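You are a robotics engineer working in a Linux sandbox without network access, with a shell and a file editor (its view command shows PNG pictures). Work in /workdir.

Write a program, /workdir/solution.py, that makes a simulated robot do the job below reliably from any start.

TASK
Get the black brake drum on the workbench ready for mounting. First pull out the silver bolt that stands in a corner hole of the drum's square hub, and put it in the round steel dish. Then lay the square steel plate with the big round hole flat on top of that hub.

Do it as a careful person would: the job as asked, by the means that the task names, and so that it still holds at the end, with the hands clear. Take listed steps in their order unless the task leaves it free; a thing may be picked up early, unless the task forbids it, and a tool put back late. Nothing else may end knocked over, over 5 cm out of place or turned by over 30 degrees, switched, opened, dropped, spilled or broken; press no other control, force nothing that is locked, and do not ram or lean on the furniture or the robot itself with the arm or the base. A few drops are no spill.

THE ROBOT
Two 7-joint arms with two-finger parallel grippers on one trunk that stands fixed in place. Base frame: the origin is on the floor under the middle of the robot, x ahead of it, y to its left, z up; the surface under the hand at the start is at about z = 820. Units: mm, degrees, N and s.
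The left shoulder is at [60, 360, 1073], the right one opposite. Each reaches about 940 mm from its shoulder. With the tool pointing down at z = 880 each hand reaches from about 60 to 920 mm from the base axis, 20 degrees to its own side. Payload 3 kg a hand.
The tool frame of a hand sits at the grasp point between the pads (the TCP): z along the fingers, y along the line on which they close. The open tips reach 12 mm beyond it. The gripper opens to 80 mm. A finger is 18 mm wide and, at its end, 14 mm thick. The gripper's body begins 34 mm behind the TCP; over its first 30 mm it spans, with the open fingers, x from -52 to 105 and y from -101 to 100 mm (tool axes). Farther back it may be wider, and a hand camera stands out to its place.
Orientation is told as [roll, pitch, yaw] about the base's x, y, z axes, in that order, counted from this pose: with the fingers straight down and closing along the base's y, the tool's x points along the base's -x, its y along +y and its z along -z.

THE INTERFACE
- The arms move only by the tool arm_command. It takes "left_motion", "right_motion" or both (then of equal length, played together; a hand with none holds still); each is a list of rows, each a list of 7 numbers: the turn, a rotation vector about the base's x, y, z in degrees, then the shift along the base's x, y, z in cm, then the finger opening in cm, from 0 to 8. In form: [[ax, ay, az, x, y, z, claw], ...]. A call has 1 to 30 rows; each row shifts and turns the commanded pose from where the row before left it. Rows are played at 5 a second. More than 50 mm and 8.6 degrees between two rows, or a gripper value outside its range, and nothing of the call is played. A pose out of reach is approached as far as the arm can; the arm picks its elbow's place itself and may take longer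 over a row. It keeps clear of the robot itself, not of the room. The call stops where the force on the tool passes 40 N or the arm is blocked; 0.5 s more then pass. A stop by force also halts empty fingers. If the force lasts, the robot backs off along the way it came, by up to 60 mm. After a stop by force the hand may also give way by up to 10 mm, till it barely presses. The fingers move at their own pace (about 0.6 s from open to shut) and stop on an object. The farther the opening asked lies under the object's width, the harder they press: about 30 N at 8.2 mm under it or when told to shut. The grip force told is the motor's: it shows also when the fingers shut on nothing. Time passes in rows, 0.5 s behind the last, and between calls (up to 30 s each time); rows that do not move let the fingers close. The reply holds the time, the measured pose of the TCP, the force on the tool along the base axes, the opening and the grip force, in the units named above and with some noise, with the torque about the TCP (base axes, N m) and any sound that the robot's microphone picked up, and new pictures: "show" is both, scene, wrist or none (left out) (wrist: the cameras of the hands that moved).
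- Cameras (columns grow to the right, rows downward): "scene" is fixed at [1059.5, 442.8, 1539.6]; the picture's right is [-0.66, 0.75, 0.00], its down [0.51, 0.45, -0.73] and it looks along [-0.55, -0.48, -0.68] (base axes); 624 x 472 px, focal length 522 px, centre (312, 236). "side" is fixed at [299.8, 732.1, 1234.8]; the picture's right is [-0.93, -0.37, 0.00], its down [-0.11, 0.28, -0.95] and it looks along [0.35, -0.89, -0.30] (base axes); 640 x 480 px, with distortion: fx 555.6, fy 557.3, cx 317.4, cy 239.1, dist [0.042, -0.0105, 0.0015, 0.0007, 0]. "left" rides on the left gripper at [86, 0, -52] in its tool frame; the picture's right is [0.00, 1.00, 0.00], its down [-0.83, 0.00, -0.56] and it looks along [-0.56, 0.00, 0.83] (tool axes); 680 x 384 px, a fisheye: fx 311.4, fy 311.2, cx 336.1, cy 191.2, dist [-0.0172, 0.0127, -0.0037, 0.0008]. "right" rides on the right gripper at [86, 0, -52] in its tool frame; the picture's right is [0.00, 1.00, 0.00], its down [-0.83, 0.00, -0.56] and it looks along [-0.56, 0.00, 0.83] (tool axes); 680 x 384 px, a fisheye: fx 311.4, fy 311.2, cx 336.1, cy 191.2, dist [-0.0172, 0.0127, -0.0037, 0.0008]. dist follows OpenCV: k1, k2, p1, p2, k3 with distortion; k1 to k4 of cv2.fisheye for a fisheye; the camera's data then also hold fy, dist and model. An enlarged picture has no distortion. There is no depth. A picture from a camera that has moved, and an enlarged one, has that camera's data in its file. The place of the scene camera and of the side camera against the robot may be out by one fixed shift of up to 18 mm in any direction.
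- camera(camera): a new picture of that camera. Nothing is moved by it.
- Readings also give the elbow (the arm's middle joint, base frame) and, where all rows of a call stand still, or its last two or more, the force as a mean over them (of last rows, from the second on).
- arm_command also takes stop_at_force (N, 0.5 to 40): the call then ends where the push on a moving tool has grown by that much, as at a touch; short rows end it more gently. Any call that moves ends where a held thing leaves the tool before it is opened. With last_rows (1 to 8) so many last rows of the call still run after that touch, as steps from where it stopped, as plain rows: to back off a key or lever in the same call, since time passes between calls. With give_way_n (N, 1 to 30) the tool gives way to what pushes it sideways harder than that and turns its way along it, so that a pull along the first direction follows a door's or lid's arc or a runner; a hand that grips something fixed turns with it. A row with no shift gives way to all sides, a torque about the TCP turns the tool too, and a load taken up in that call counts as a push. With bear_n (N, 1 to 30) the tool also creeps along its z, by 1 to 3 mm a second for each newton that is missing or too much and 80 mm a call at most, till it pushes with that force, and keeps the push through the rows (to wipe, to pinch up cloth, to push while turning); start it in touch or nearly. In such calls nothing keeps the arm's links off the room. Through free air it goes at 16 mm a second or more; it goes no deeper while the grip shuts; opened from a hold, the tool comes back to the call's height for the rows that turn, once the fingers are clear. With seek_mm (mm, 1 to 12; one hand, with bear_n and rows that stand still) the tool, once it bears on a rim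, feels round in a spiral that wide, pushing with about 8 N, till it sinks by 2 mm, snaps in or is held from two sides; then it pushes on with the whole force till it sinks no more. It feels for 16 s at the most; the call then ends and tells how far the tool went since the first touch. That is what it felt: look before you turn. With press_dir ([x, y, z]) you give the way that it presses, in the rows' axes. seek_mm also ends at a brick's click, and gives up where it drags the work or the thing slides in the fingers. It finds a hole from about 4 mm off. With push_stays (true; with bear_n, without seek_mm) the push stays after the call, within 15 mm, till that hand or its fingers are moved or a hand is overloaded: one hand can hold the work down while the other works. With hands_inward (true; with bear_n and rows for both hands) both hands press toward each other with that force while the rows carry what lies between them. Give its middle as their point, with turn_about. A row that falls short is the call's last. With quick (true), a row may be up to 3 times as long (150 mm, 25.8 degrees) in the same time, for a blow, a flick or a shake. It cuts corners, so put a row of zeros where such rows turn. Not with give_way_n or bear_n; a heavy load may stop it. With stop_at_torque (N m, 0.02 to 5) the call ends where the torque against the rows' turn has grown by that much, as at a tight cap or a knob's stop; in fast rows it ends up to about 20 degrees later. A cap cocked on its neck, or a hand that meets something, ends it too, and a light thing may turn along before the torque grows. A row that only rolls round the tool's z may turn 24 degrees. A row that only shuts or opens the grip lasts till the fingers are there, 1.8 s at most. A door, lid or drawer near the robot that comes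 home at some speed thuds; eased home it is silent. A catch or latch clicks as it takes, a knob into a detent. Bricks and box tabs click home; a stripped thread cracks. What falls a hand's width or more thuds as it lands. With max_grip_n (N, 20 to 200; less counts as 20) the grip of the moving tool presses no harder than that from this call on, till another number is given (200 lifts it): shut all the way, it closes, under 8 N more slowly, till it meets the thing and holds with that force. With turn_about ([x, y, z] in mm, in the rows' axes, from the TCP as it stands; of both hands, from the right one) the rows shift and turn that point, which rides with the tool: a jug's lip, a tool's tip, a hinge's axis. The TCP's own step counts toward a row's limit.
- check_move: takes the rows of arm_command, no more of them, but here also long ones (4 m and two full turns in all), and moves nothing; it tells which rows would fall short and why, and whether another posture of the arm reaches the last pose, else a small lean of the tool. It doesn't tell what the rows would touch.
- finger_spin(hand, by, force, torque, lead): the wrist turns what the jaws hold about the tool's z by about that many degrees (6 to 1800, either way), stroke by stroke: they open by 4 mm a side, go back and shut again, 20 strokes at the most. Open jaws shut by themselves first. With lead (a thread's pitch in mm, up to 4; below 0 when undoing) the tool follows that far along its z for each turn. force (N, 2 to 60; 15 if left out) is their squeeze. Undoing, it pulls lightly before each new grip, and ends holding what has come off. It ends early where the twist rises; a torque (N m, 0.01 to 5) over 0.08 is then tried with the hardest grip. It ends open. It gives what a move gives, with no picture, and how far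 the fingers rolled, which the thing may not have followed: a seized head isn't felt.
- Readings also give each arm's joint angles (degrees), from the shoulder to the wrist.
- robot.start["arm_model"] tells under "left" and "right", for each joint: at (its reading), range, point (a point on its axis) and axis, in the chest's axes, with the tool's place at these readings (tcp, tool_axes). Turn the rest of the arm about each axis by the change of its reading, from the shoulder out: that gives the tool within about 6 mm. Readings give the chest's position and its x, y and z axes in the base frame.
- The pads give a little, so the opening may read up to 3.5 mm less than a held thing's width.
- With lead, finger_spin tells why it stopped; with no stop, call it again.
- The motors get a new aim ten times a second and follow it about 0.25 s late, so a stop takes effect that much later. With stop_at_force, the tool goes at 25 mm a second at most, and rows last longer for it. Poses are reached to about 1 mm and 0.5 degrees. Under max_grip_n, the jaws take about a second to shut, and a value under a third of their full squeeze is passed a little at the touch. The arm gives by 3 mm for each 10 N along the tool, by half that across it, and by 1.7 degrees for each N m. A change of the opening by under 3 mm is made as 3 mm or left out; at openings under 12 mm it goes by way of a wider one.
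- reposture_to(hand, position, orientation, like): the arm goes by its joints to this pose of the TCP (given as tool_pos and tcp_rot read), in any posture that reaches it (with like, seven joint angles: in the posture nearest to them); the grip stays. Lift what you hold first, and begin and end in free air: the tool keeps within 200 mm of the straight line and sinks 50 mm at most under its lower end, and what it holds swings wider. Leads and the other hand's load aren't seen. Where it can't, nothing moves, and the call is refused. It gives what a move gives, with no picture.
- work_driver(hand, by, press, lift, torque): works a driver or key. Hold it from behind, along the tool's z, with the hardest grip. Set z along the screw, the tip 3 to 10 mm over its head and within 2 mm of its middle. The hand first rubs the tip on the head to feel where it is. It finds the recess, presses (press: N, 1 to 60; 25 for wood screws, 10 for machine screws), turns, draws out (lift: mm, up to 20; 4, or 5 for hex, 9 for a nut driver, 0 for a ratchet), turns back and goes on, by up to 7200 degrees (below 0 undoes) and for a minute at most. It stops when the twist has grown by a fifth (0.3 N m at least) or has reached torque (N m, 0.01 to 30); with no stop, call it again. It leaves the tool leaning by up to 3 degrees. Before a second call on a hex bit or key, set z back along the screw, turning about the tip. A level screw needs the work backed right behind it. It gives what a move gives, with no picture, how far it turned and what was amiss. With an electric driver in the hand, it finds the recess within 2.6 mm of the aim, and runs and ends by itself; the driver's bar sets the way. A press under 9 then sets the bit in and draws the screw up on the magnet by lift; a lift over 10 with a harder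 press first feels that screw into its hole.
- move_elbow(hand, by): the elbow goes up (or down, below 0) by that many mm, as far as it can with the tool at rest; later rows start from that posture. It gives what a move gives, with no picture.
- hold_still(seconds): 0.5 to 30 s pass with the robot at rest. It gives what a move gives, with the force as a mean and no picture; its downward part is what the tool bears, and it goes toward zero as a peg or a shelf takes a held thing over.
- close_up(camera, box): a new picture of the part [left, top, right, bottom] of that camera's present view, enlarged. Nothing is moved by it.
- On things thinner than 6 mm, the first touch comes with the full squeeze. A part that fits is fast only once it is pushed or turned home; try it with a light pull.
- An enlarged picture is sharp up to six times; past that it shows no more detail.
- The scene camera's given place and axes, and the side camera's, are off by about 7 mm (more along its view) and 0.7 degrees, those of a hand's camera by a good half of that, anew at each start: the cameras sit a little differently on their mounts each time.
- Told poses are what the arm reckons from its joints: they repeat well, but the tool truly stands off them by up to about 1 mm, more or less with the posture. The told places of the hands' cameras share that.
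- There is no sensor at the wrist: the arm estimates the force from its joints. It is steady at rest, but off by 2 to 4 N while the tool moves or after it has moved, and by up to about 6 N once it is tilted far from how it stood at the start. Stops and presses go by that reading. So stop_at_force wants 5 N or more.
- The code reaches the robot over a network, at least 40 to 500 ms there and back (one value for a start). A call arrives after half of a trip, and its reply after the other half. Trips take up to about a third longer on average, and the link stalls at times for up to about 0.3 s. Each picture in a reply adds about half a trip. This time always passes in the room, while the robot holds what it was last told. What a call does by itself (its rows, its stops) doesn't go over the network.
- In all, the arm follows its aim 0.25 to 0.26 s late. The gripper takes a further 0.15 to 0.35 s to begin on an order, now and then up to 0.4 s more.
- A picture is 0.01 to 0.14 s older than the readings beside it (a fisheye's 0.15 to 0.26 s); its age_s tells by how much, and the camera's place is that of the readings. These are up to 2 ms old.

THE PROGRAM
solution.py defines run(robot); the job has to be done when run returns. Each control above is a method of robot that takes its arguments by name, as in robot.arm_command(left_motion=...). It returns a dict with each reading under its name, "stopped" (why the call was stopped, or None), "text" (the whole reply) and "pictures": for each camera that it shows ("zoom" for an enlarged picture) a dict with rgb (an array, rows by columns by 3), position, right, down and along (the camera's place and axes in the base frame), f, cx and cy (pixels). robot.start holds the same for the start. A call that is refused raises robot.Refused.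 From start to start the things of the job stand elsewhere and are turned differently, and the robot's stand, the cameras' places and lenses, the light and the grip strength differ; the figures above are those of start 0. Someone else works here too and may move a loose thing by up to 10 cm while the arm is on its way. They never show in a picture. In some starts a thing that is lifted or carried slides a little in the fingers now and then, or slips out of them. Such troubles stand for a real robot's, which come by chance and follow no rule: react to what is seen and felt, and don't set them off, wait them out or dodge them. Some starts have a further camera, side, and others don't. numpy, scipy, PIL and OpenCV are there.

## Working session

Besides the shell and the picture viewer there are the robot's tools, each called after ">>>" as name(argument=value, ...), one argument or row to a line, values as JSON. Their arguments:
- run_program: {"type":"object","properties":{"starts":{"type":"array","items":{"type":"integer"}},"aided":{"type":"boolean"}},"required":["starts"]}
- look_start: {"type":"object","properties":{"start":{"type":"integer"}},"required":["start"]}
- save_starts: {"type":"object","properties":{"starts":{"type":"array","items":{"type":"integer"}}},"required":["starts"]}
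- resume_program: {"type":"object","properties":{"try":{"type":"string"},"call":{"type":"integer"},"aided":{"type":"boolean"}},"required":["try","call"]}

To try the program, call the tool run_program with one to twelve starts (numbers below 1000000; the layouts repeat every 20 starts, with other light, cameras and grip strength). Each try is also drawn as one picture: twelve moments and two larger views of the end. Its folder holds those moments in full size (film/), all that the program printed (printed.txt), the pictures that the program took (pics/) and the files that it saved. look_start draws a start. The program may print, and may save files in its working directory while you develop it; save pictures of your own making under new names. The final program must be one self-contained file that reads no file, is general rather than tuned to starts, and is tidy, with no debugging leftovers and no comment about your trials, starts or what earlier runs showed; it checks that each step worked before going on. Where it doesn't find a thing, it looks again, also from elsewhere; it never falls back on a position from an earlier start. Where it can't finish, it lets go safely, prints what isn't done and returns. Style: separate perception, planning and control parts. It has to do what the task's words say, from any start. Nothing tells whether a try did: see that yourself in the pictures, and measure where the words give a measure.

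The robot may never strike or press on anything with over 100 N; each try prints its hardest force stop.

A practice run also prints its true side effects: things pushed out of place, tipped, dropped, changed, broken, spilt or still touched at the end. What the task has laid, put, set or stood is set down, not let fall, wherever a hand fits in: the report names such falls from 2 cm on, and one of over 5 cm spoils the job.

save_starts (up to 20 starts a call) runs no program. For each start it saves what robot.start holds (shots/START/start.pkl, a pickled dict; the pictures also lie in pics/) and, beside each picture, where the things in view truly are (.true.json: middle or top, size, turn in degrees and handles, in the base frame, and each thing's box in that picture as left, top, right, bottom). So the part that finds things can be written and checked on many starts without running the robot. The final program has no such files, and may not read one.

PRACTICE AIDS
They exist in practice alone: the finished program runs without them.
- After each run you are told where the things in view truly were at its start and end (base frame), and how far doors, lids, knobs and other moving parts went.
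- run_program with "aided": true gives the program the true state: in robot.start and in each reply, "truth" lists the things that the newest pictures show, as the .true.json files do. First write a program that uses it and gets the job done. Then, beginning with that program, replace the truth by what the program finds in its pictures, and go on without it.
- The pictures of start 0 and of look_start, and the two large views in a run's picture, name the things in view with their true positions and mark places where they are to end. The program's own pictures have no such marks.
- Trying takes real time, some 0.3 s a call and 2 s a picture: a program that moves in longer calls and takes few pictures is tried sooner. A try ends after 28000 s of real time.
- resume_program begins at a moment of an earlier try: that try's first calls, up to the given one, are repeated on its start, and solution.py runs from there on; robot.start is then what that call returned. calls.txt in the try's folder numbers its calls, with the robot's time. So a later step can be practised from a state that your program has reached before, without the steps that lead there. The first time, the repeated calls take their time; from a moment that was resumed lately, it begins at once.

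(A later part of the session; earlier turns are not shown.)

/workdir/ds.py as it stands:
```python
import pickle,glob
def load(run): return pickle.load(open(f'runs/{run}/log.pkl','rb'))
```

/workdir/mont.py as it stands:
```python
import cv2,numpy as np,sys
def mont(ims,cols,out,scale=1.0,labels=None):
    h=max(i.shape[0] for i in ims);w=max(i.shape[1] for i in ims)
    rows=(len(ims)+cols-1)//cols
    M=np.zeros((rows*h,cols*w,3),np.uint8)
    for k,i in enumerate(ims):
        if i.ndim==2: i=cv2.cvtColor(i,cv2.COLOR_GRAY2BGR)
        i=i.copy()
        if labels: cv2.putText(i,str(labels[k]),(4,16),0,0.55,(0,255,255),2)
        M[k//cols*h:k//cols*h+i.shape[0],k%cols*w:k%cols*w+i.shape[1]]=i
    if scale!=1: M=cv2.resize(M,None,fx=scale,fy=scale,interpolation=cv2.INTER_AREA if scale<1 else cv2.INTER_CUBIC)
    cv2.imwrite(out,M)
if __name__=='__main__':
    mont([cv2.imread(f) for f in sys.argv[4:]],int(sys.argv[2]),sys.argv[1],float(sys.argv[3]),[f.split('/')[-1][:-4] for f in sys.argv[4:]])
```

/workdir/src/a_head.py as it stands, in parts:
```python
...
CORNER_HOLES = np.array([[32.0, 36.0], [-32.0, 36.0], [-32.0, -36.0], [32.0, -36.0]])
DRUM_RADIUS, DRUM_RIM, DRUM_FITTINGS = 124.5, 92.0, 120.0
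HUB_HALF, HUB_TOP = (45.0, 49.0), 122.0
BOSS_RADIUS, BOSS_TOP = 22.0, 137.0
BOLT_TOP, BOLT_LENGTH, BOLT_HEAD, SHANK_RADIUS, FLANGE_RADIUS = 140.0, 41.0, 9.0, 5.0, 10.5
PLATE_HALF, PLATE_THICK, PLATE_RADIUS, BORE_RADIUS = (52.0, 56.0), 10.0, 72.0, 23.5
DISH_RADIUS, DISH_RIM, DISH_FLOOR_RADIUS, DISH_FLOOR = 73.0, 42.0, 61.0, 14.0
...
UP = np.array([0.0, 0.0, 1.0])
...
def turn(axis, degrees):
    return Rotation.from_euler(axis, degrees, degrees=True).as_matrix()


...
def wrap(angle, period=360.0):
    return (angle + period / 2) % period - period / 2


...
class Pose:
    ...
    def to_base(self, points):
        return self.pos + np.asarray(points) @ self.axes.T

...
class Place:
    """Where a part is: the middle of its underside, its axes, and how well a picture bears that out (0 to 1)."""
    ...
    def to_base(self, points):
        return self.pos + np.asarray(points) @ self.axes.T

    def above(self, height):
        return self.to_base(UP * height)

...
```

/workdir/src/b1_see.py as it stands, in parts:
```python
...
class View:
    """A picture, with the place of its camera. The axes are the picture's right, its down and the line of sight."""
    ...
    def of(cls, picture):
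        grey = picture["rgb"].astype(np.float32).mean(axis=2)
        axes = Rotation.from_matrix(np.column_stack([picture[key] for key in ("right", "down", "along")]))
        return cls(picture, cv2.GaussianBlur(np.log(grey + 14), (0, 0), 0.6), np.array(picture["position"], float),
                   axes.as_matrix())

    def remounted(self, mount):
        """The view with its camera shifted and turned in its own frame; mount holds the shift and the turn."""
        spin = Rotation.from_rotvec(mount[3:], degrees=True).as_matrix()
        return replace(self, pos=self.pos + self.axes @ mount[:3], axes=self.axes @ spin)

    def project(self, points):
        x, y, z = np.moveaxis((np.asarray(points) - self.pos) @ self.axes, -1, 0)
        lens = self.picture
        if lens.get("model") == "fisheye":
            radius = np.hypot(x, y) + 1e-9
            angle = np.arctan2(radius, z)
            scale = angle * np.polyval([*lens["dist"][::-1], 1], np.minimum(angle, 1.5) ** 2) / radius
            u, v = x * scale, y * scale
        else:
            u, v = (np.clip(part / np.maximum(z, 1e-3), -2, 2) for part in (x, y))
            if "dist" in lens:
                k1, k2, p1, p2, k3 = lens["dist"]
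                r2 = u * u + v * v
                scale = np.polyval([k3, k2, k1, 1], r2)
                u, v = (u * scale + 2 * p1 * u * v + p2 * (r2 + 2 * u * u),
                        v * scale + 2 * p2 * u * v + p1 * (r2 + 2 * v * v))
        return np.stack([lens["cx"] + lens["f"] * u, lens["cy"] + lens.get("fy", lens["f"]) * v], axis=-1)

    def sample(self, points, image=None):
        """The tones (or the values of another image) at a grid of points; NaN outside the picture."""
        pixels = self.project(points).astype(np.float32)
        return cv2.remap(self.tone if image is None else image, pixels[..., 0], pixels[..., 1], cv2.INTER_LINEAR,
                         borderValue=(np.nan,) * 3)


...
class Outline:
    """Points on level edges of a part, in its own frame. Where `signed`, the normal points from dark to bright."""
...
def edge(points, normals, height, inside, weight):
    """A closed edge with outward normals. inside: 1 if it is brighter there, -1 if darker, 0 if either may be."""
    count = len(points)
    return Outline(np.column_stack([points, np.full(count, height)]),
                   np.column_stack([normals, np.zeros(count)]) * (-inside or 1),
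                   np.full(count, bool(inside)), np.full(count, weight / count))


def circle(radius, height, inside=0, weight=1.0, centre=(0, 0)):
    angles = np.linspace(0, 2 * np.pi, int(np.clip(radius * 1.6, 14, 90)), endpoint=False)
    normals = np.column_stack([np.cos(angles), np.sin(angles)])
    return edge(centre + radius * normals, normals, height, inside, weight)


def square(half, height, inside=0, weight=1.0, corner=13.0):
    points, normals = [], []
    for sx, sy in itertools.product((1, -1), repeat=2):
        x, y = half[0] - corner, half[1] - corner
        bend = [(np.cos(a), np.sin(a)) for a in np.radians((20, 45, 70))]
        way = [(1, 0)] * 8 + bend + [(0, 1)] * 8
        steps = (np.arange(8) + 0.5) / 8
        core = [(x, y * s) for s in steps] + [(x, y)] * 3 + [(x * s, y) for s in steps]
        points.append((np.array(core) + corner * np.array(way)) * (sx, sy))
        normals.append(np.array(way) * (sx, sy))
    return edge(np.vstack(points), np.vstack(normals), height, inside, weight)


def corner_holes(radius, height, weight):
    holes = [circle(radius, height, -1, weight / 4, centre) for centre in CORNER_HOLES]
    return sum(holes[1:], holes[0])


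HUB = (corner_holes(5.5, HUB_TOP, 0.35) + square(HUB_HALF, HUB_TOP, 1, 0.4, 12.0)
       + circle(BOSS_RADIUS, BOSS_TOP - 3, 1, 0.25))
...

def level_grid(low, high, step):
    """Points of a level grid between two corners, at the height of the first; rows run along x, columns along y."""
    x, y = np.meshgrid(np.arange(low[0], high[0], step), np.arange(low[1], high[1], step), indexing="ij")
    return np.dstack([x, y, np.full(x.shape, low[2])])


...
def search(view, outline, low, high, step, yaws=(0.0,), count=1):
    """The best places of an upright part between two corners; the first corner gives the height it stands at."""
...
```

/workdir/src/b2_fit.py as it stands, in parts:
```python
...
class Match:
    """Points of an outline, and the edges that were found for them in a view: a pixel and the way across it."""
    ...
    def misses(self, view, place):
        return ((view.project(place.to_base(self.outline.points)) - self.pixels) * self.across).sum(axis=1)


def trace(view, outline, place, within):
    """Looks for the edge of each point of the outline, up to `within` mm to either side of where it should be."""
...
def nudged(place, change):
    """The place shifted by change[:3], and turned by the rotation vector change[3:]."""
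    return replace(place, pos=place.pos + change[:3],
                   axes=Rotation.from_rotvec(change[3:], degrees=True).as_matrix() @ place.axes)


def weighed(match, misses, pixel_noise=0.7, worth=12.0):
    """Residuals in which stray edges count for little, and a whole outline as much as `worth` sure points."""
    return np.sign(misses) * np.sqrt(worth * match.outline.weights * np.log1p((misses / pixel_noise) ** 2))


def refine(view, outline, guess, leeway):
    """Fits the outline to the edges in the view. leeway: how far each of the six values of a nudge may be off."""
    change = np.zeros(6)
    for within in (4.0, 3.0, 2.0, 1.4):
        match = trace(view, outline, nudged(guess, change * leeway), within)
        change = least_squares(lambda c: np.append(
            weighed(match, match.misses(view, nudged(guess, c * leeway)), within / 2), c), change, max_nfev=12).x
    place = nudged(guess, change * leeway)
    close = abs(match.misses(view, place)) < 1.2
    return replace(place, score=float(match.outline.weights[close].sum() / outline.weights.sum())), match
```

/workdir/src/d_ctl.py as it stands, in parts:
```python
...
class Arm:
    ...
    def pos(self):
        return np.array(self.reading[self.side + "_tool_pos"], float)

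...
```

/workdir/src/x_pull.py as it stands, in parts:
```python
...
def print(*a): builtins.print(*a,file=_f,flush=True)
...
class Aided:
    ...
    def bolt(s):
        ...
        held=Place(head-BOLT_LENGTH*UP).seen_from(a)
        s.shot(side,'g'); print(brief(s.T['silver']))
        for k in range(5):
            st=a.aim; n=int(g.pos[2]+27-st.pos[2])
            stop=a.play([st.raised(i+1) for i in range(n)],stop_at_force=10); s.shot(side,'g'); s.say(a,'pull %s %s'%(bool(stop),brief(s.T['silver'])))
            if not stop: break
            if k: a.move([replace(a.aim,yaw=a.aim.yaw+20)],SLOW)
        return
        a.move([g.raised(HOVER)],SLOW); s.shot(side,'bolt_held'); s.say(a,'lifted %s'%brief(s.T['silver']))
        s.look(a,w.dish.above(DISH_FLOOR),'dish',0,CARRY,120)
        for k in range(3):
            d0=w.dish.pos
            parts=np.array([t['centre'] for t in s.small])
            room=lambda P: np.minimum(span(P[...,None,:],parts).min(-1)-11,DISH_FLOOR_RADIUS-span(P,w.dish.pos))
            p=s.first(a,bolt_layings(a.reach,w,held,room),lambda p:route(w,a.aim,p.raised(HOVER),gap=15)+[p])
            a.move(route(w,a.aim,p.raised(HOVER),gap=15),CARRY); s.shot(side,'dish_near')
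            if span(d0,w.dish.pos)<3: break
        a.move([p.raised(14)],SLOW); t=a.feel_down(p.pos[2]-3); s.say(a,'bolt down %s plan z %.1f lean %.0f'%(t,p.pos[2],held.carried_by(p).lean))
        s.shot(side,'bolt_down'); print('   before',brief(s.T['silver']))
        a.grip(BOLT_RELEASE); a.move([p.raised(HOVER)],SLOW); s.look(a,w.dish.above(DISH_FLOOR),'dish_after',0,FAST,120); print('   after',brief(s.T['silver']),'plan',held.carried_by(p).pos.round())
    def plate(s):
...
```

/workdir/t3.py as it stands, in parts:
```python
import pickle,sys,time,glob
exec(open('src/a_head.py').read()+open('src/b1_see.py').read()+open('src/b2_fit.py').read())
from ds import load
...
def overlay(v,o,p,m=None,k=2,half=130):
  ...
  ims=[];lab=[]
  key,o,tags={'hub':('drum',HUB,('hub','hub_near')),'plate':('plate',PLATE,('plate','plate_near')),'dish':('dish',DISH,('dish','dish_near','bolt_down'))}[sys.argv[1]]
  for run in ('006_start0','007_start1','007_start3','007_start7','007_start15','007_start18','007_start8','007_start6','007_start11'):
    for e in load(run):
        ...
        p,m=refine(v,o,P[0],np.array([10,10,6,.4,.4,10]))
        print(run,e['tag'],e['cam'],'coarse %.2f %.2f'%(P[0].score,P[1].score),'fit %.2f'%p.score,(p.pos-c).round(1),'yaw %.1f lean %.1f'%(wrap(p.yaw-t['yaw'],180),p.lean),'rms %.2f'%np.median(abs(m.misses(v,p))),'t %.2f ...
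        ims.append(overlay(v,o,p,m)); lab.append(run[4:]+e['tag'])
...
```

View /workdir/v/m.png

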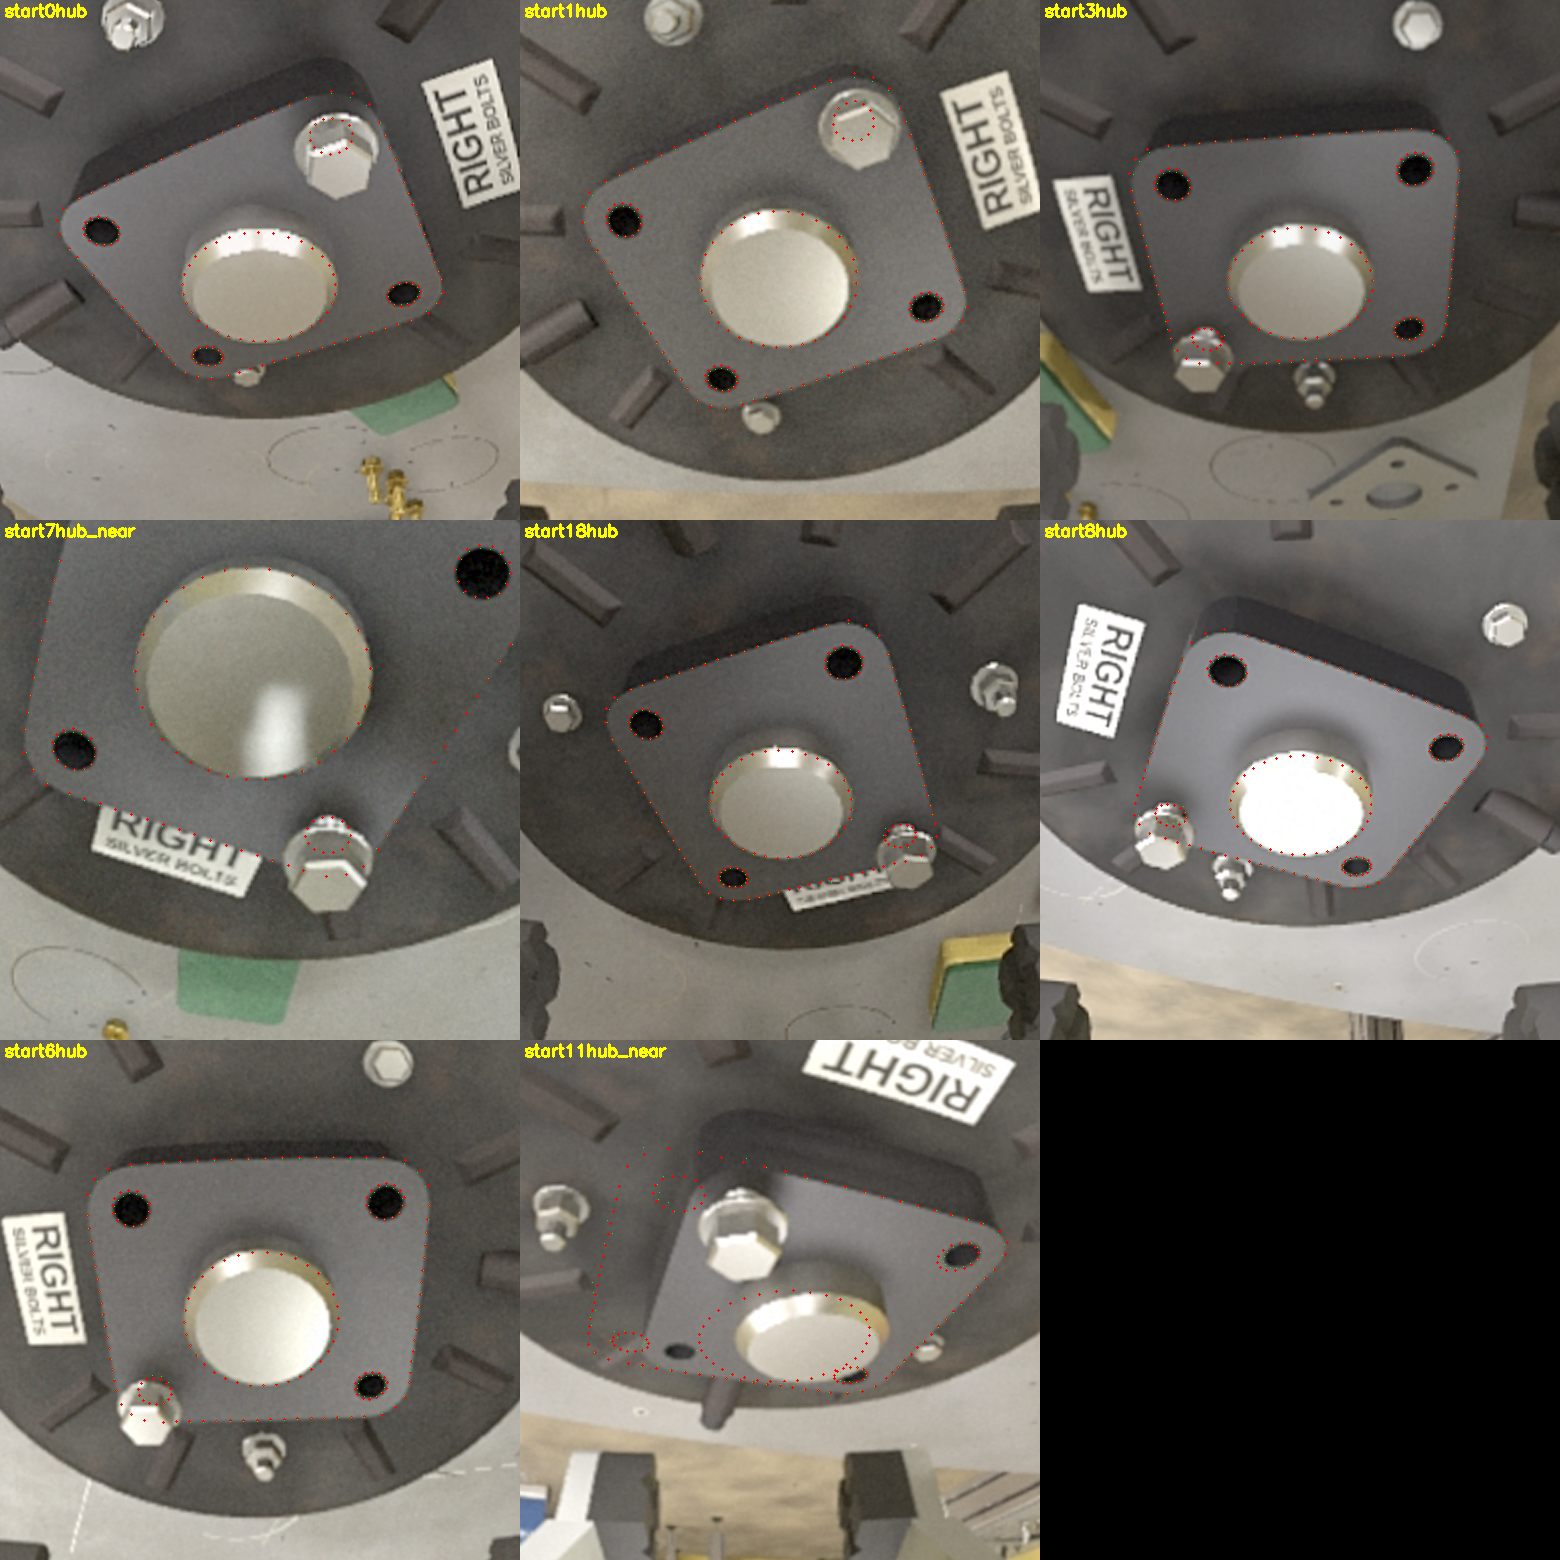

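```bash
cd /workdir; cat > t4.py <<'E'
import pickle,sys,time,glob
exec(open('src/a_head.py').read()+open('src/b1_see.py').read()+open('src/b2_fit.py').read())
from ds import load
def hub(d): 
    hs=[circle(d[4],HUB_TOP,-1,.35/4,c) for c in np.sign(CORNER_HOLES)*d[:2]]
    return sum(hs[1:],hs[0])[:]+square(d[2:4],HUB_TOP+d[8],1,.4,d[5])+circ(d[6],d[7],1,.25)
def circ(r,h,i,w,c=(0,0),n=36):
    a=np.linspace(0,2*np.pi,n,endpoint=False); N=np.column_stack([np.cos(a),np.sin(a)]); return edge(c+r*N,N,h,i,w)
def plate(d):
    hs=[circle(d[4],10,-1,.4/4,c) for c in np.sign(CORNER_HOLES)*d[:2]]
    return sum(hs[1:],hs[0])[:]+square(d[2:4],10,0,.35,d[5])+circ(d[6],10,0,.25)
def dish(d): return circ(d[0],d[1],0,.5,n=90)+circ(d[2],d[3],0,.5,n=90)
D0=np.array([32,36,45,49,5.5,12,22,134,0, 32,36,52,56,6,13,23.5, 74.5,42,61,14.])
def models(D): return dict(drum=hub(D[:9]),plate=plate(D[9:16]),dish=dish(D[16:]))
TAG={'hub':'drum','hub_near':'drum','plate':'plate','plate_near':'plate','dish':'dish','dish_near':'dish','bolt_down':'dish'}
obs=[];mounts={};things={}
for run in ('006_start0','007_start1','007_start3','007_start7','007_start15','007_start18','007_start8','007_start6','007_start11'):
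    for e in load(run):
        if e['tag'] not in TAG: continue
        key=TAG[e['tag']]; t=[t for t in e['truth'] if key in t['name']][0]; v=View.of(e['pic']); c=np.array([*t['centre'][:2],820.])
        o=models(D0)[key]; best=None
        for dz in (-10,-5,0,5):
            P=search(v,o,c+(-25,-25,dz),c+(25,25,dz),1.5,(t['yaw']+0.,),1)[0]
            if best is None or P.score>best.score: best=P
        p,m=refine(v,o,best,np.array([10,10,6,.4,.4,10]))
        mi=mounts.setdefault((run,e['cam']),len(mounts)); ti=things.setdefault((run,key,tuple(c),t['yaw']),len(things))
        obs.append(dict(v=v,key=key,p=p,mi=mi,ti=ti,run=run,tag=e['tag']))
pickle.dump((obs,mounts,things,D0),open('v/obs.pkl','wb')) if 0 else None
TH=list(things)
def unpack(x): return D0+x[:len(D0)],x[len(D0):len(D0)+6*len(mounts)].reshape(-1,6),x[len(D0)+6*len(mounts):].reshape(-1,3)
def place(ti,X): k=TH[ti]; return Place(np.array(k[2])+[*X[ti][:2],0],turn('z',k[3]+X[ti][2]))
x=np.zeros(len(D0)+6*len(mounts)+3*len(things))
for it in range(3):
    D,M,X=unpack(x); MO=models(D)
    for o in obs:
        full=MO[o['key']]; idx=Outline(full.points,full.normals,full.signed,np.arange(len(full.points)))
        m=trace(o['v'],idx,o['p'],1.6) if it==0 else trace(o['v'].remounted(M[o['mi']]),idx,place(o['ti'],X),1.6)
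        o['idx']=m.outline.weights; o['m']=m
    def res(x):
        D,M,X=unpack(x); MO=models(D); r=[]
        for o in obs:
            m=Match(MO[o['key']][o['idx']],o['m'].pixels,o['m'].across)
            r.append(weighed(m,m.misses(o['v'].remounted(M[o['mi']]),place(o['ti'],X)),0.7 if it else 3,30))
        sig=np.array([[2,2,.4] if k[1]=='dish' else [.5,.5,.4] for k in TH])
        return np.concatenate(r+[(M/[4,4,4,.4,.4,.4]).ravel(),(X/sig).ravel(),x[:len(D0)]/2])
    x=least_squares(res,x,max_nfev=8).x
D,M,X=unpack(x); print(D.round(2)); 
for k,i in mounts.items(): print(k,M[i].round(2))
for k,i in things.items(): print(k[:2],X[i].round(2),end='; ')
MO=models(D); print()
for o in obs:
    v=o['v'].remounted(M[o['mi']]); P=place(o['ti'],X); p,m=refine(v,MO[o['key']],P,np.array([10,10,.5,.1,.1,10]))
    print(o['run'][4:],o['tag'],(p.pos-P.pos).round(1),'%.2f %.2f'%(p.score,np.median(abs(m.misses(v,p)))),end=' | ')
E
time python3 t4.py
```

```text
[ 3.2060e+01  3.6040e+01  4.5280e+01  4.9310e+01  4.9700e+00  1.4680e+01
  2.2450e+01  1.3257e+02 -1.3000e-01  3.2020e+01  3.6000e+01  5.2110e+01
  5.6100e+01  5.8100e+00  1.2580e+01  2.3640e+01  7.4210e+01  4.1970e+01
  6.3320e+01  1.2410e+01]
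('006_start0', 'left') [ 0.81  3.27  8.24 -0.1   0.47  0.11]
('007_start1', 'right') [ 3.21  1.85 -4.08  0.13  0.67  0.28]
('007_start3', 'right') [-0.56  2.52  4.19  0.25  0.28  0.15]
('007_start3', 'left') [ 2.7  -0.11 -7.93 -0.36  0.15 -0.33]
('007_start7', 'right') [-2.11  3.46 -3.49 -0.24  0.3  -0.2 ]
('007_start15', 'right') [ 4.05 -2.88  1.06  0.29  0.12  0.11]
('007_start15', 'left') [-0.72 -0.06  1.3  -0.01  0.09  0.07]
('007_start18', 'right') [ 2.18  0.66  0.88  0.09 -0.16 -0.21]
('007_start18', 'left') [-0.78 -1.25 -8.23  0.11  0.13 -0.01]
('007_start8', 'right') [ 1.86  1.   -7.57  0.08  0.29 -0.02]
('007_start6', 'left') [-2.53  0.65 -7.09 -0.27 -0.23  0.3 ]
('007_start11', 'left') [ -2.54   4.18 -10.84   0.05  -0.23   0.02]
('006_start0', 'drum') [0.28 0.46 0.32]; ('006_start0', 'dish') [ 0.85  0.28 -0.  ]; ('006_start0', 'plate') [0.3  0.05 0.07]; ('007_start1', 'drum') [0.35 0.04 0.48]; ('007_start1', 'plate') [-0.28 -0.27 -0.41]; ('007_start3', 'drum') [ 0.5  -0.29  0.18]; ('007_start3', 'dish') [ 0.96 -0.09 -0.  ]; ('007_start3', 'plate') [ 1.02 -0.16 -0.07]; ('007_start7', 'drum') [ 0.31 -0.38 -0.12]; ('007_start7', 'dish') [ 0.44 -0.65  0.  ]; ('007_start7', 'plate') [0.23 0.4  0.21]; ('007_start15', 'drum') [-0.48  0.95  0.04]; ('007_start15', 'dish') [0.02 0.97 0.  ]; ('007_start15', 'plate') [ 0.57  0.37 -0.06]; ('007_start18', 'drum') [ 0.8  -0.39  0.3 ]; ('007_start18', 'plate') [ 0.63  1.04 -0.08]; ('007_start18', 'plate') [1.11 0.17 0.11]; ('007_start8', 'drum') [ 0.14  0.35 -0.41]; ('007_start8', 'dish') [ 0.87  0.8  -0.  ]; ('007_start6', 'drum') [1.02 1.08 0.05]; ('007_start11', 'drum') [-0.62  0.5   0.17]; 
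start0 hub [0.  0.1 0. ] 0.88 0.28 | start0 hub [-0.2 -0.2 -0.2] 0.86 0.30 | start0 hub [ 0.9 -0.3  0.2] 0.84 0.32 | start0 hub_near [-0.2  0.1  0.1] 0.82 0.28 | start0 dish [-0.1 -0.2  0. ] 0.87 0.42 | start0 dish_near [ 0.1  0.3 -0. ] 0.88 0.42 | start0 bolt_down [ 0.  -0.1  0. ] 0.64 0.47 | start0 plate [-0.1 -0.2  0.1] 1.00 0.20 | start0 plate [-0.   0.5 -0.2] 0.98 0.27 | start0 plate_near [ 0.1 -0.1  0.1] 0.97 0.27 | start1 hub [ 0.8  0.2 -0.2] 0.81 0.28 | start1 hub [-0.3 -0.2  0.2] 0.89 0.28 | start1 hub [-0.  0. -0.] 0.87 0.26 | start1 hub_near [-0.6  0.4  0.1] 0.84 0.29 | start1 plate [-0.2 -0.1 -0.2] 1.00 0.28 | start1 plate [0.7 0.4 0.3] 0.98 0.31 | start1 plate_near [-0.1  0.  -0.1] 0.92 0.37 | start3 hub [-0.  -0.2  0.1] 0.89 0.27 | start3 hub [-0.  0.  0.] 0.82 0.21 | start3 hub [ 0.  -0.   0.1] 0.86 0.27 | start3 hub_near [-0.  0.  0.] 0.54 0.50 | start3 dish [-0.4 -0.1 -0. ] 0.90 0.48 | start3 dish_near [0.2 0.2 0. ] 0.74 0.63 | start3 bolt_down [0.6 0.  0.1] 0.64 0.50 | start3 plate [ 0.1 -0.1 -0.1] 0.88 0.20 | start3 plate [ 0.  -0.  -0.1] 0.96 0.25 | start3 plate_near [0. 0. 0.] 0.89 0.04 | start7 hub [-0.2 -0.5 -0.2] 0.78 0.34 | start7 hub [ 0.   0.1 -0.1] 0.91 0.26 | start7 hub [ 0.2  0.  -0. ] 0.84 0.29 | start7 hub_near [-0.1  0.1  0. ] 0.59 0.48 | start7 dish [ 0.  0. -0.] 0.88 0.36 | start7 dish_near [-0.  -0.   0.1] 0.89 0.38 | start7 bolt_down [ 0.2 -0.1  0.2] 0.76 0.62 | start7 plate [ 0.   0.1 -0.1] 1.00 0.03 | start7 plate [ 0.  -0.1  0.1] 1.00 0.23 | start7 plate_near [-0.  0. -0.] 0.98 0.01 | start15 hub [ 0.2  0.5 -0.2] 0.83 0.25 | start15 hub [ 0.1 -0.1 -0. ] 0.88 0.23 | start15 hub [ 0.1 -0.3 -0.1] 0.87 0.24 | start15 hub_near [-0.6  0.2 -0.1] 0.78 0.29 | start15 dish [-0.1 -0.1 -0.1] 0.86 0.42 | start15 dish_near [0.1 0.1 0.2] 0.83 0.62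 | start15 bolt_down [ 0.2 -0.2  0.1] 0.68 0.64 | start15 plate [ 0.1 -0.   0. ] 0.91 0.31 | start15 plate [-0.   0.1 -0. ] 0.96 0.31 | start18 hub [ 0.1  0.1 -0.1] 0.85 0.31 | start18 hub [ 0.1 -0.1 -0.1] 0.90 0.24 | start18 hub [ 0.2  0.3 -0. ] 0.87 0.25 | start18 hub_near [-0.2 -0.3 -0.2] 0.84 0.28 | start18 plate [ 0.1 -0.   0.1] 0.99 0.18 | start18 plate [-0.1  0.2  0. ] 1.00 0.23 | start18 plate_near [-0.1 -0.  -0.1] 0.98 0.26 | start18 plate [ 0.1 -0.1 -0.2] 1.00 0.25 | start18 plate [-0.1  0.1  0.1] 0.98 0.02 | start18 plate_near [0.  0.1 0.1] 0.98 0.03 | start8 hub [ 0.1 -0.   0.1] 0.90 0.23 | start8 hub [-0.   0.1  0.1] 0.85 0.26 | start8 hub [-0.1 -0.1  0.1] 0.86 0.25 | start8 hub_near [-0.2 -0.1 -0.1] 0.83 0.29 | start8 dish [-0.1 -0.1  0.1] 0.94 0.34 | start8 dish_near [ 0.  -0.1  0.2] 0.77 0.55 | start8 bolt_down [ 0.1  0.1 -0. ] 0.77 0.62 | start6 hub [ 0.2 -0.   0. ] 0.86 0.28 | start6 hub [-0.   0.3  0.1] 0.82 0.24 | start6 hub [-0.2  0.  -0. ] 0.87 0.22 | start6 hub_near [ 0.1 -0.1  0. ] 0.68 0.29 | start11 hub [-0.   0.1  0. ] 0.88 0.24 | start11 hub [-0.  0. -0.] 0.91 0.28 | start11 hub [ 0.   0.  -0.1] 0.90 0.28 | start11 hub_near [-0.1 -0.1  0. ] 0.83 0.23 | 
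real	0m41.109s
user	0m46.364s
sys	0m0.552s
```

```bash
cd /workdir; python3 - <<'E'
s=open('src/b1_see.py').read()
a=s.index('HUB = ('); b=s.index('def level_grid')
s=s[:a]+'''HUB = (corner_holes(5.0, HUB_TOP, 0.35) + square(HUB_HALF, HUB_TOP, 1, 0.4, 14.5)
       + circle(BOSS_RADIUS, BOSS_TOP - 4, 1, 0.25))
DRUM = HUB + circle(DRUM_RADIUS, DRUM_RIM, 0, 0.5)
PLATE = (corner_holes(5.8, PLATE_THICK, 0.4) + square(PLATE_HALF, PLATE_THICK, 0, 0.35, 12.5)
         + circle(BORE_RADIUS, PLATE_THICK, 0, 0.25))
DISH = circle(DISH_RADIUS + 1.2, DISH_RIM, 0, 0.6) + circle(DISH_FLOOR_RADIUS + 2, DISH_FLOOR - 1.5, 0, 0.4)


'''+s[b:]
s=s.replace('def square(half, height, inside=0, weight=1.0, corner=13.0):','def square(half, height, inside, weight, corner):')
s=s.replace('''    def project(self, points):''','''    def without(self, points):
        """The view with the region blanked out that the points enclose: what a held thing hides."""
        tone = self.tone.copy()
        cv2.fillConvexPoly(tone, cv2.convexHull(np.rint(self.project(points)).astype(np.int32)), np.nan)
        return replace(self, tone=tone)

    def project(self, points):''')
open('src/b1_see.py','w').write(s)
s=open('src/a_head.py').read()
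s=s.replace('HUB_HALF, HUB_TOP = (45.0, 49.0), 122.0','HUB_HALF, HUB_TOP = (45.3, 49.3), 122.0').replace('BOSS_RADIUS, BOSS_TOP = 22.0, 137.0','BOSS_RADIUS, BOSS_TOP = 22.4, 137.0')
open('src/a_head.py','w').write(s)
s=open('src/b2_fit.py').read()
s=s.replace('''    close = abs(match.misses(view, place)) < 1.2
    return replace(place, score=float(match.outline.weights[close].sum() / outline.weights.sum())), match
''','''    fitting = match.outline.weights[abs(match.misses(view, place)) < 1.2].sum()
    shown = outline.weights[np.isfinite(view.sample(place.to_base(outline.points)[None])[0])].sum()
    return replace(place, score=float(fitting / max(shown, outline.weights.sum() / 3))), match
''')
s+='''def locate(view, outline, near, within, heights=(0.0,), yaws=np.arange(0.0, 180.0, 4.0), lean=0.3):
    """The place of a part up to `within` mm from a point, at about one of the heights over it, and its match."""
    corner = np.array([within, within, 0.0])
    guess = max((search(view, outline, near + height * UP - corner, near + height * UP + corner, 1.5, yaws)[0]
                 for height in heights), key=lambda place: place.score)
    guesses = [guess, nudged(guess, np.array([0, 0, 0, 0, 0, 90]))] if np.ptp(yaws) > 90 else [guess]
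    leeway = np.array([10, 10, 5, lean, lean, 10])
    return max((refine(view, outline, guess, leeway) for guess in guesses), key=lambda fit: fit[0].score)


class Eye:
    """The camera on one hand. It learns how it truly sits from views, from several sides, of parts that stood still."""

    LEEWAY = np.array([2.5, 2.5, 6.0, 0.3, 0.3, 0.3])

    def __init__(self):
        self.mount = np.zeros(6)
        self.series = []            # each a place, and the (view, match) pairs that show a part at that place

    def find(self, picture, outline, near, within, yaws, hidden=None):
        """The place of an upright part that stands at the height of `near`, or None."""
        told = View.of(picture)
        view = told.remounted(self.mount)
        view = view if hidden is None else view.without(hidden)
        heights = (0.0,) if self.series else (-12.0, -6.0, 0.0, 6.0, 12.0)
        place, match = locate(view, outline, near, within, heights, yaws)
        if place.score < SURE or abs(place.pos[2] - near[2]) > (4 if self.series else 22):
            return None
        level = Place(np.append(place.pos[:2], near[2]), turn("z", place.yaw), place.score)
        self.learn(level, told, match)
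        return level

    def learn(self, place, view, match):
        pass


'''
s='SURE = 0.6\n\n\n'+s
open('src/b2_fit.py','w').write(s)
E
cat > t5.py <<'E'
import pickle,sys,time,glob
exec(open('src/a_head.py').read()+open('src/b1_see.py').read()+open('src/b2_fit.py').read())
from ds import load
from mont import mont
from t3 import overlay
M={('006_start0','left'):[0.81,3.27,8.24,-0.1,0.47,0.11],('007_start1','right'):[3.21,1.85,-4.08,0.13,0.67,0.28],('007_start3','left'):[2.7,-0.11,-7.93,-0.36,0.15,-0.33],('007_start7','right'):[-2.11,3.46,-3.49,-0.24,0.3,-0.2],('007_start18','right'):[2.18,0.66,0.88,0.09,-0.16,-0.21],('007_start18','left'):[-0.78,-1.25,-8.23,0.11,0.13,-0.01]}
ims=[];lab=[]
for run in ('006_start0','007_start1','007_start3','007_start7','007_start18'):
    for e in load(run):
        if e['tag'] not in ('plate_gripped','plate_held','over_hub','plate_after'): continue
        t=[t for t in e['truth'] if 'plate' in t['name']]
        if not t: print(run,e['tag'],'no plate'); continue
        t=t[0]; v=View.of(e['pic']).remounted(np.array(M[run,e['cam']])); c=np.array([*t['centre'][:2],t['centre'][2]-5.])
        p,m=locate(v,PLATE,c,10,(0.,),t['yaw']+np.arange(-12,13,2.),3)
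        print(run,e['tag'],e['cam'],'fit %.2f'%p.score,(p.pos-c).round(1),'yaw %.1f lean %.1f true %.0f'%(wrap(p.yaw-t['yaw'],180),p.lean,t['tilt']),'in tool',((p.pos-e['tool'][0])@e['tool'][1]).round(1),'w',e['tool'][2])
        if e['tag']=='over_hub':
            d=[t for t in e['truth'] if 'drum' in t['name']][0]; c=np.array([*d['centre'][:2],820.])
            ring=square((54,58),0,0,1,13).points; v2=v.without(p.to_base(np.vstack([ring,ring+11*UP])))
            q,m=locate(v2,DRUM,c,12,(0.,),d['yaw']+np.arange(-6,7,2.)); print('    drum fit %.2f'%q.score,(q.pos-c).round(1),wrap(q.yaw-d['yaw'],180))
            ims.append(overlay(v,DRUM,q,m,1,190)); lab.append(run[4:]+e['tag'])
        if e['tag']=='plate_held': ims.append(overlay(v,PLATE,p,m,1,190)); lab.append(run[4:]+e['tag'])
mont(ims,4,'v/m.png',1,lab)
E
python3 t5.py
```

```text
006_start0 plate_gripped left fit 0.69 [ 0.4  0.3 -0.3] yaw 0.5 lean 0.3 true 0 in tool [ 1.3  0.4 15.7] w 23.6
006_start0 plate_held left fit 0.72 [ 0.4  0.8 -0.2] yaw 0.6 lean 0.4 true 0 in tool [ 1.   0.6 14.9] w 23.6
006_start0 over_hub left fit 0.71 [0.  0.3 0.4] yaw 0.6 lean 0.6 true 0 in tool [ 1.8 -0.7 15.4] w 23.6
    drum fit 0.33 [-0.5 -0.2  2.1] 0.3910182331609917
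006_start0 plate_after left fit 0.97 [0.7 0.1 1.8] yaw 0.0 lean 0.3 true 0 in tool [-17.3   1.6 113.5] w 79.6
007_start1 plate_gripped right fit 0.81 [0.7 0.5 2. ] yaw 0.2 lean 0.5 true 0 in tool [80.3 -7.5 -7.7] w 41.7
007_start1 plate_held right fit 0.92 [ 0.6 -0.   1.9] yaw 0.2 lean 0.6 true 0 in tool [95.2 -7.9 45.5] w 41.7
007_start1 over_hub right fit 0.85 [ 0.1 -3.6 -0.8] yaw 0.6 lean 0.5 true 0 in tool [-269.4  229.3  252.8] w 41.7
    drum fit 0.50 [ 1.  -0.7  1.1] -0.16105517474801445
007_start3 plate_gripped left fit 0.63 [ 0.7 -0.7 -0.1] yaw -0.2 lean 0.2 true 0 in tool [ 0.9 -0.6 15.6] w 24.2
007_start3 plate_held left fit 0.74 [ 0.2 -1.  -0.2] yaw 0.0 lean 0.3 true 0 in tool [ 0.9 -0.6 15.6] w 24.2
007_start3 over_hub left fit 0.69 [-0.  -0.3  0.3] yaw 0.4 lean 0.3 true 0 in tool [ 1.   0.4 15.1] w 24.2
    drum fit 0.67 [0.1 0.4 0.4] -0.34035081513655996
007_start3 plate_after left fit 0.95 [ 0.6 -0.6  0.7] yaw 0.2 lean 0.2 true 0 in tool [ -0.6  -1.6 108.9] w 80.1
007_start7 plate_gripped right fit 0.73 [ 0.4 -0.5  0.5] yaw 0.2 lean 0.3 true 0 in tool [-0.2 -0.4 15.4] w 24.5
007_start7 plate_held right fit 0.68 [0.3 0.3 0.8] yaw 0.0 lean 0.2 true 0 in tool [-0.2 -0.2 15.4] w 24.5
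007_start7 over_hub right fit 0.79 [-1.1 -0.   0.5] yaw 0.4 lean 0.5 true 0 in tool [ 0.  -0.7 15.5] w 24.5
    drum fit 0.55 [-0.3  0.9  2.6] -0.006022120021299315
007_start7 plate_after right fit 0.92 [-0.4 -0.2  1. ] yaw -0.1 lean 0.3 true 0 in tool [  1.4  -0.3 109.2] w 79.9
007_start18 plate_gripped left fit 0.76 [0.9 1.3 0. ] yaw 0.7 lean 0.2 true 0 in tool [ 0.7 -1.2 15.2] w 24.0
007_start18 plate_held left fit 0.68 [0.8 0.5 0.4] yaw 0.5 lean 0.1 true 0 in tool [ 0.4 -1.  15.7] w 24.0
007_start18 plate_after left fit 0.99 [0.7 1.7 0.2] yaw 0.5 lean 0.3 true 0 in tool [ -1.4   2.3 126.2] w 79.6
007_start18 plate_gripped right fit 0.77 [1.3 0.1 0.2] yaw -0.1 lean 0.2 true 0 in tool [-0.7  0.6 16. ] w 24.0
007_start18 plate_held right fit 0.75 [ 0.6 -0.  -0.3] yaw 0.0 lean 0.2 true 0 in tool [-0.4  0.2 16.2] w 24.0
007_start18 over_hub right fit 0.82 [ 0.2 -0.1  0.3] yaw 0.3 lean 1.0 true 1 in tool [ 0.1  0.5 16. ] w 24.0
    drum fit 0.43 [ 1.  -0.7  3. ] -1.8492196243319938
```

View /workdir/v/m.png

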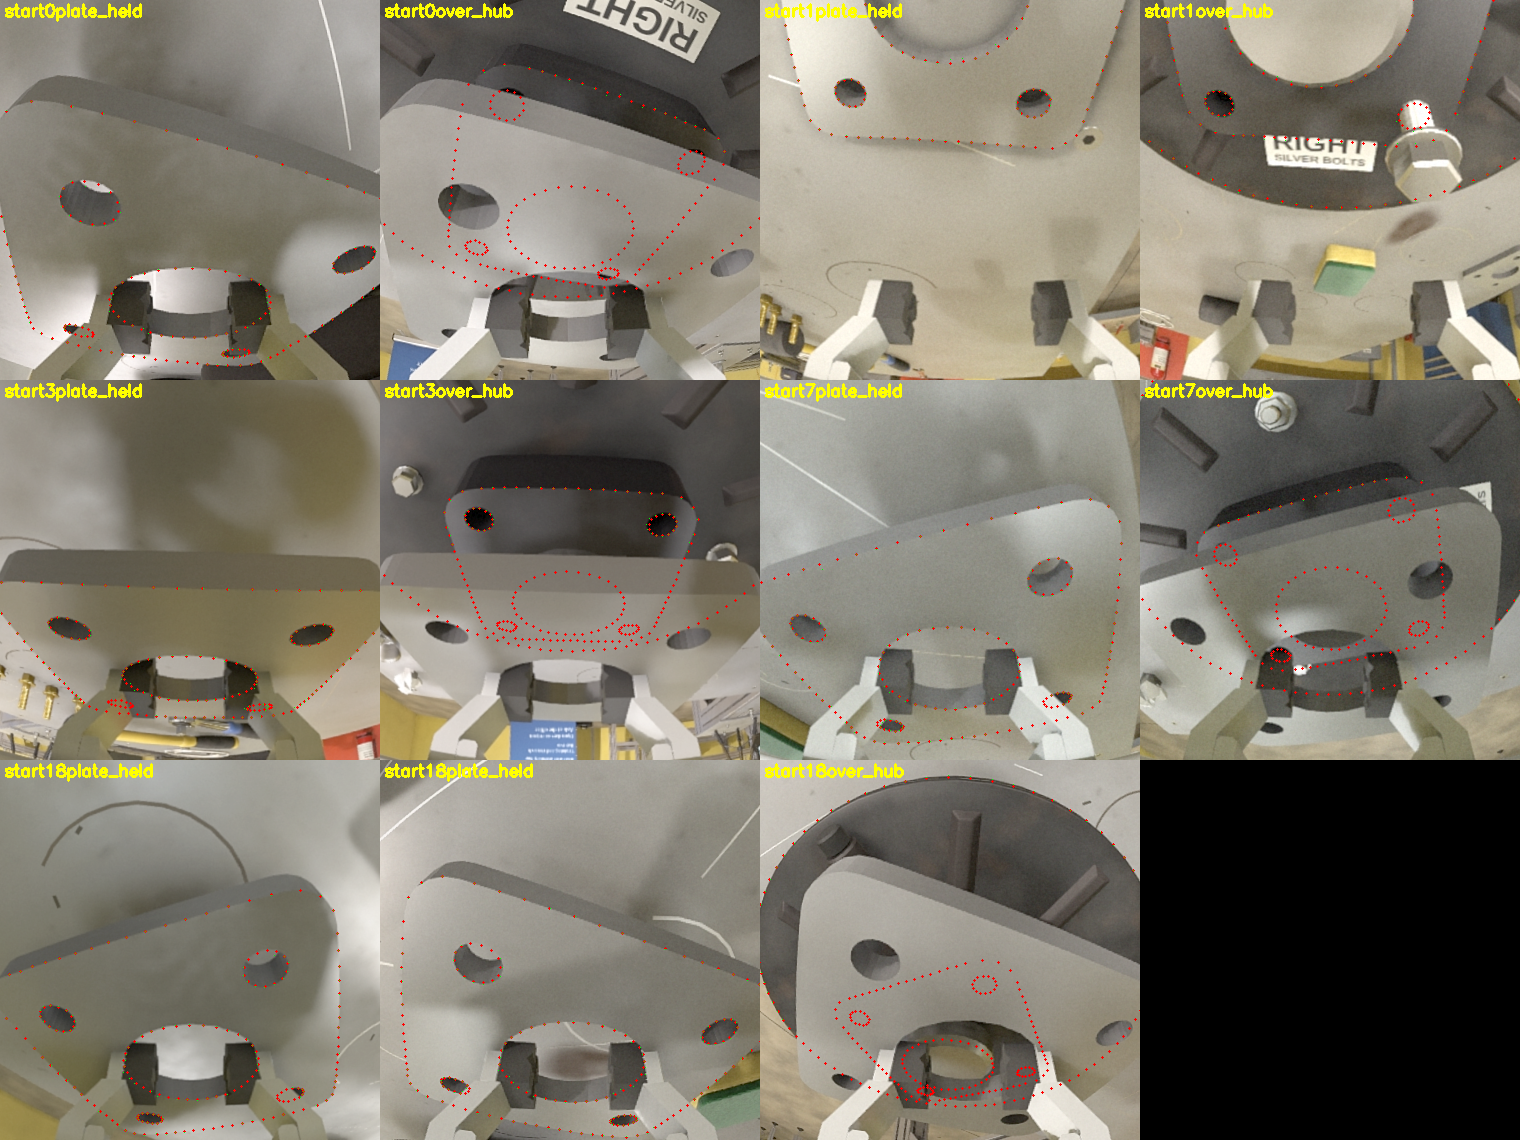

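```bash
cd /workdir; cat > t6.py <<'E'
import pickle,sys,time,glob
exec(open('src/a_head.py').read()+open('src/b1_see.py').read()+open('src/b2_fit.py').read())
from ds import load
from mont import mont
M={('006_start0','left'):[0.81,3.27,8.24,-0.1,0.47,0.11],('007_start1','right'):[3.21,1.85,-4.08,0.13,0.67,0.28],('007_start3','left'):[2.7,-0.11,-7.93,-0.36,0.15,-0.33],('007_start7','right'):[-2.11,3.46,-3.49,-0.24,0.3,-0.2],('007_start18','right'):[2.18,0.66,0.88,0.09,-0.16,-0.21],('007_start18','left'):[-0.78,-1.25,-8.23,0.11,0.13,-0.01],
('007_start3','right'):[-0.56,2.52,4.19,0.25,0.28,0.15],('007_start15','right'):[4.05,-2.88,1.06,0.29,0.12,0.11],('007_start8','right'):[1.86,1.,-7.57,0.08,0.29,-0.02],('007_start6','left'):[-2.53,0.65,-7.09,-0.27,-0.23,0.3],('007_start11','left'):[-2.54,4.18,-10.84,0.05,-0.23,0.02]}
def depth(view,drum):
    out=[]
    for c in CORNER_HOLES:
        a,b=(view.sample(drum.to_base(circle(r,HUB_TOP,centre=c).points)[None]) for r in (3,7.5))
        out.append(np.percentile(b,25)-np.median(a))
    return np.array(out)
if __name__=='__main__':
  rim=[];ims=[];lab=[]
  for run in ('006_start0','007_start1','007_start3','007_start7','007_start15','007_start18','007_start8','007_start6','007_start11'):
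    for e in load(run):
        if e['tag'] in('hub','hub_near','bolt_held'):
            v=View.of(e['pic']).remounted(np.array(M[run,e['cam']])); d=[t for t in e['truth'] if 'drum' in t['name']][0]; c=np.array([*d['centre'][:2],820.])
            q,m=refine(v,HUB,Place(c,turn('z',d['yaw'])),np.array([3,3,.5,.1,.1,2]))
            print(run[4:],e['tag'],depth(v,q).round(2),end=' | ')
            m=trace(v,circle(DRUM_RADIUS,DRUM_RIM,0,1),q,3.); rim.append((v,q,m))
        if e['tag'] in('dish','dish_near','dish_after'):
            v=View.of(e['pic']).remounted(np.array(M[run,e['cam']])); d=[t for t in e['truth'] if 'dish' in t['name']][0]; c=np.array([*d['centre'][:2],820.])
            q,m=locate(v,DISH,c,100,(0.,),(0.,)); 
            f=q.above(DISH_FLOOR+4); g=level_grid(f-(66,66,0),f+(66,66,0),.5); t=v.sample(g)
            im=v.sample(g,v.picture['rgb'])[...,::-1].copy()
            s=ndimage.gaussian_filter(t,1.0)-ndimage.gaussian_filter(t,3.5); E=np.sqrt(ndimage.gaussian_filter(s*s,3))
            ims+=[im,np.uint8(np.clip(E/0.1,0,1)*255)]; lab+=[run[4:]+e['tag']+' %.2f'%q.score,'']
    print()
  def res(x):
    r=[]
    for v,q,m in rim:
        P=m.outline.points*[x[0]/DRUM_RADIUS,x[0]/DRUM_RADIUS,x[1]/DRUM_RIM]
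        r.append(Match(replace(m.outline,points=P),m.pixels,m.across).misses(v,q))
    return np.concatenate(r)
  s=least_squares(res,[124.5,92],loss='cauchy',f_scale=.5); print(s.x,np.median(abs(s.fun)))
  mont(ims,6,'v/m.png',1,lab)
E
python3 t6.py
```

```text
start0 hub [ 1.39  0.84  1.21 -0.18] | start0 hub [ 1.29  1.5   1.59 -0.42] | start0 hub [ 1.44  1.23  1.44 -0.13] | start0 hub_near [ 1.31  0.62  0.94 -0.64] | start0 bolt_held [1.26 0.42 0.98 1.63] | 
start1 hub [ 1.39  1.37  1.11 -0.63] | start1 hub [ 1.63  1.58  1.73 -0.25] | start1 hub [ 1.53  1.53  1.29 -0.24] | start1 hub_near [ 1.54  0.53  1.08 -0.42] | 
start3 hub [ 1.15  1.36  1.79 -0.7 ] | start3 hub [ 1.35  1.44  1.5  -0.66] | start3 hub [ 1.19  1.69  1.33 -1.02] | start3 hub_near [ 1.14   nan  1.7  -0.8 ] | start3 bolt_held [1.16  nan 1.7  1.09] | 
start7 hub [ 1.59  1.25  1.39 -0.34] | start7 hub [1.68 1.73 1.71 0.1 ] | start7 hub [ 1.28  1.58  1.3  -0.46] | start7 hub_near [ 1.54   nan  1.29 -0.69] | start7 bolt_held [1.47  nan 1.4  1.42] | 
start15 hub [ 1.42  1.48  1.43 -0.09] | start15 hub [ 1.63  1.62  1.64 -0.15] | start15 hub [ 1.82  1.35  1.61 -0.26] | start15 hub_near [ 0.99 -0.49  0.66 -0.75] | start15 bolt_held [ 0.92 -0.48  0.66  1.01] | 
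start18 hub [ 1.55  1.18  0.93 -0.79] | start18 hub [ 1.74  1.58  1.64 -0.13] | start18 hub [ 1.46  1.41  1.06 -0.66] | start18 hub_near [ 1.69  0.84  1.38 -0.7 ] | 
start8 hub [1.16 1.18 1.61 0.12] | start8 hub [ 1.13  1.48  1.64 -0.37] | start8 hub [ 0.81  1.03  1.46 -0.93] | start8 hub_near [ 0.95  0.67  1.26 -0.96] | start8 bolt_held [1.07 0.67 1.21 1.3 ] | 
start6 hub [ 1.46  1.4   1.42 -0.25] | start6 hub [ 1.75  1.54  1.87 -0.3 ] | start6 hub [ 1.84  1.72  1.65 -0.49] | start6 hub_near [ 1.86   nan  1.8  -0.43] | 
start11 hub [ 1.61  1.47  1.56 -0.25] | start11 hub [ 1.82  1.69  1.66 -0.25] | start11 hub [ 1.65  1.68  1.71 -0.24] | start11 hub_near [ 0.85  0.9   0.95 -0.98] | 
[124.26458095  94.62390087] 0.5340301124363126/workdir/t6.py:28: RuntimeWarning: invalid value encountered in cast
  ims+=[im,np.uint8(np.clip(E/0.1,0,1)*255)]; lab+=[run[4:]+e['tag']+' %.2f'%q.score,'']
```

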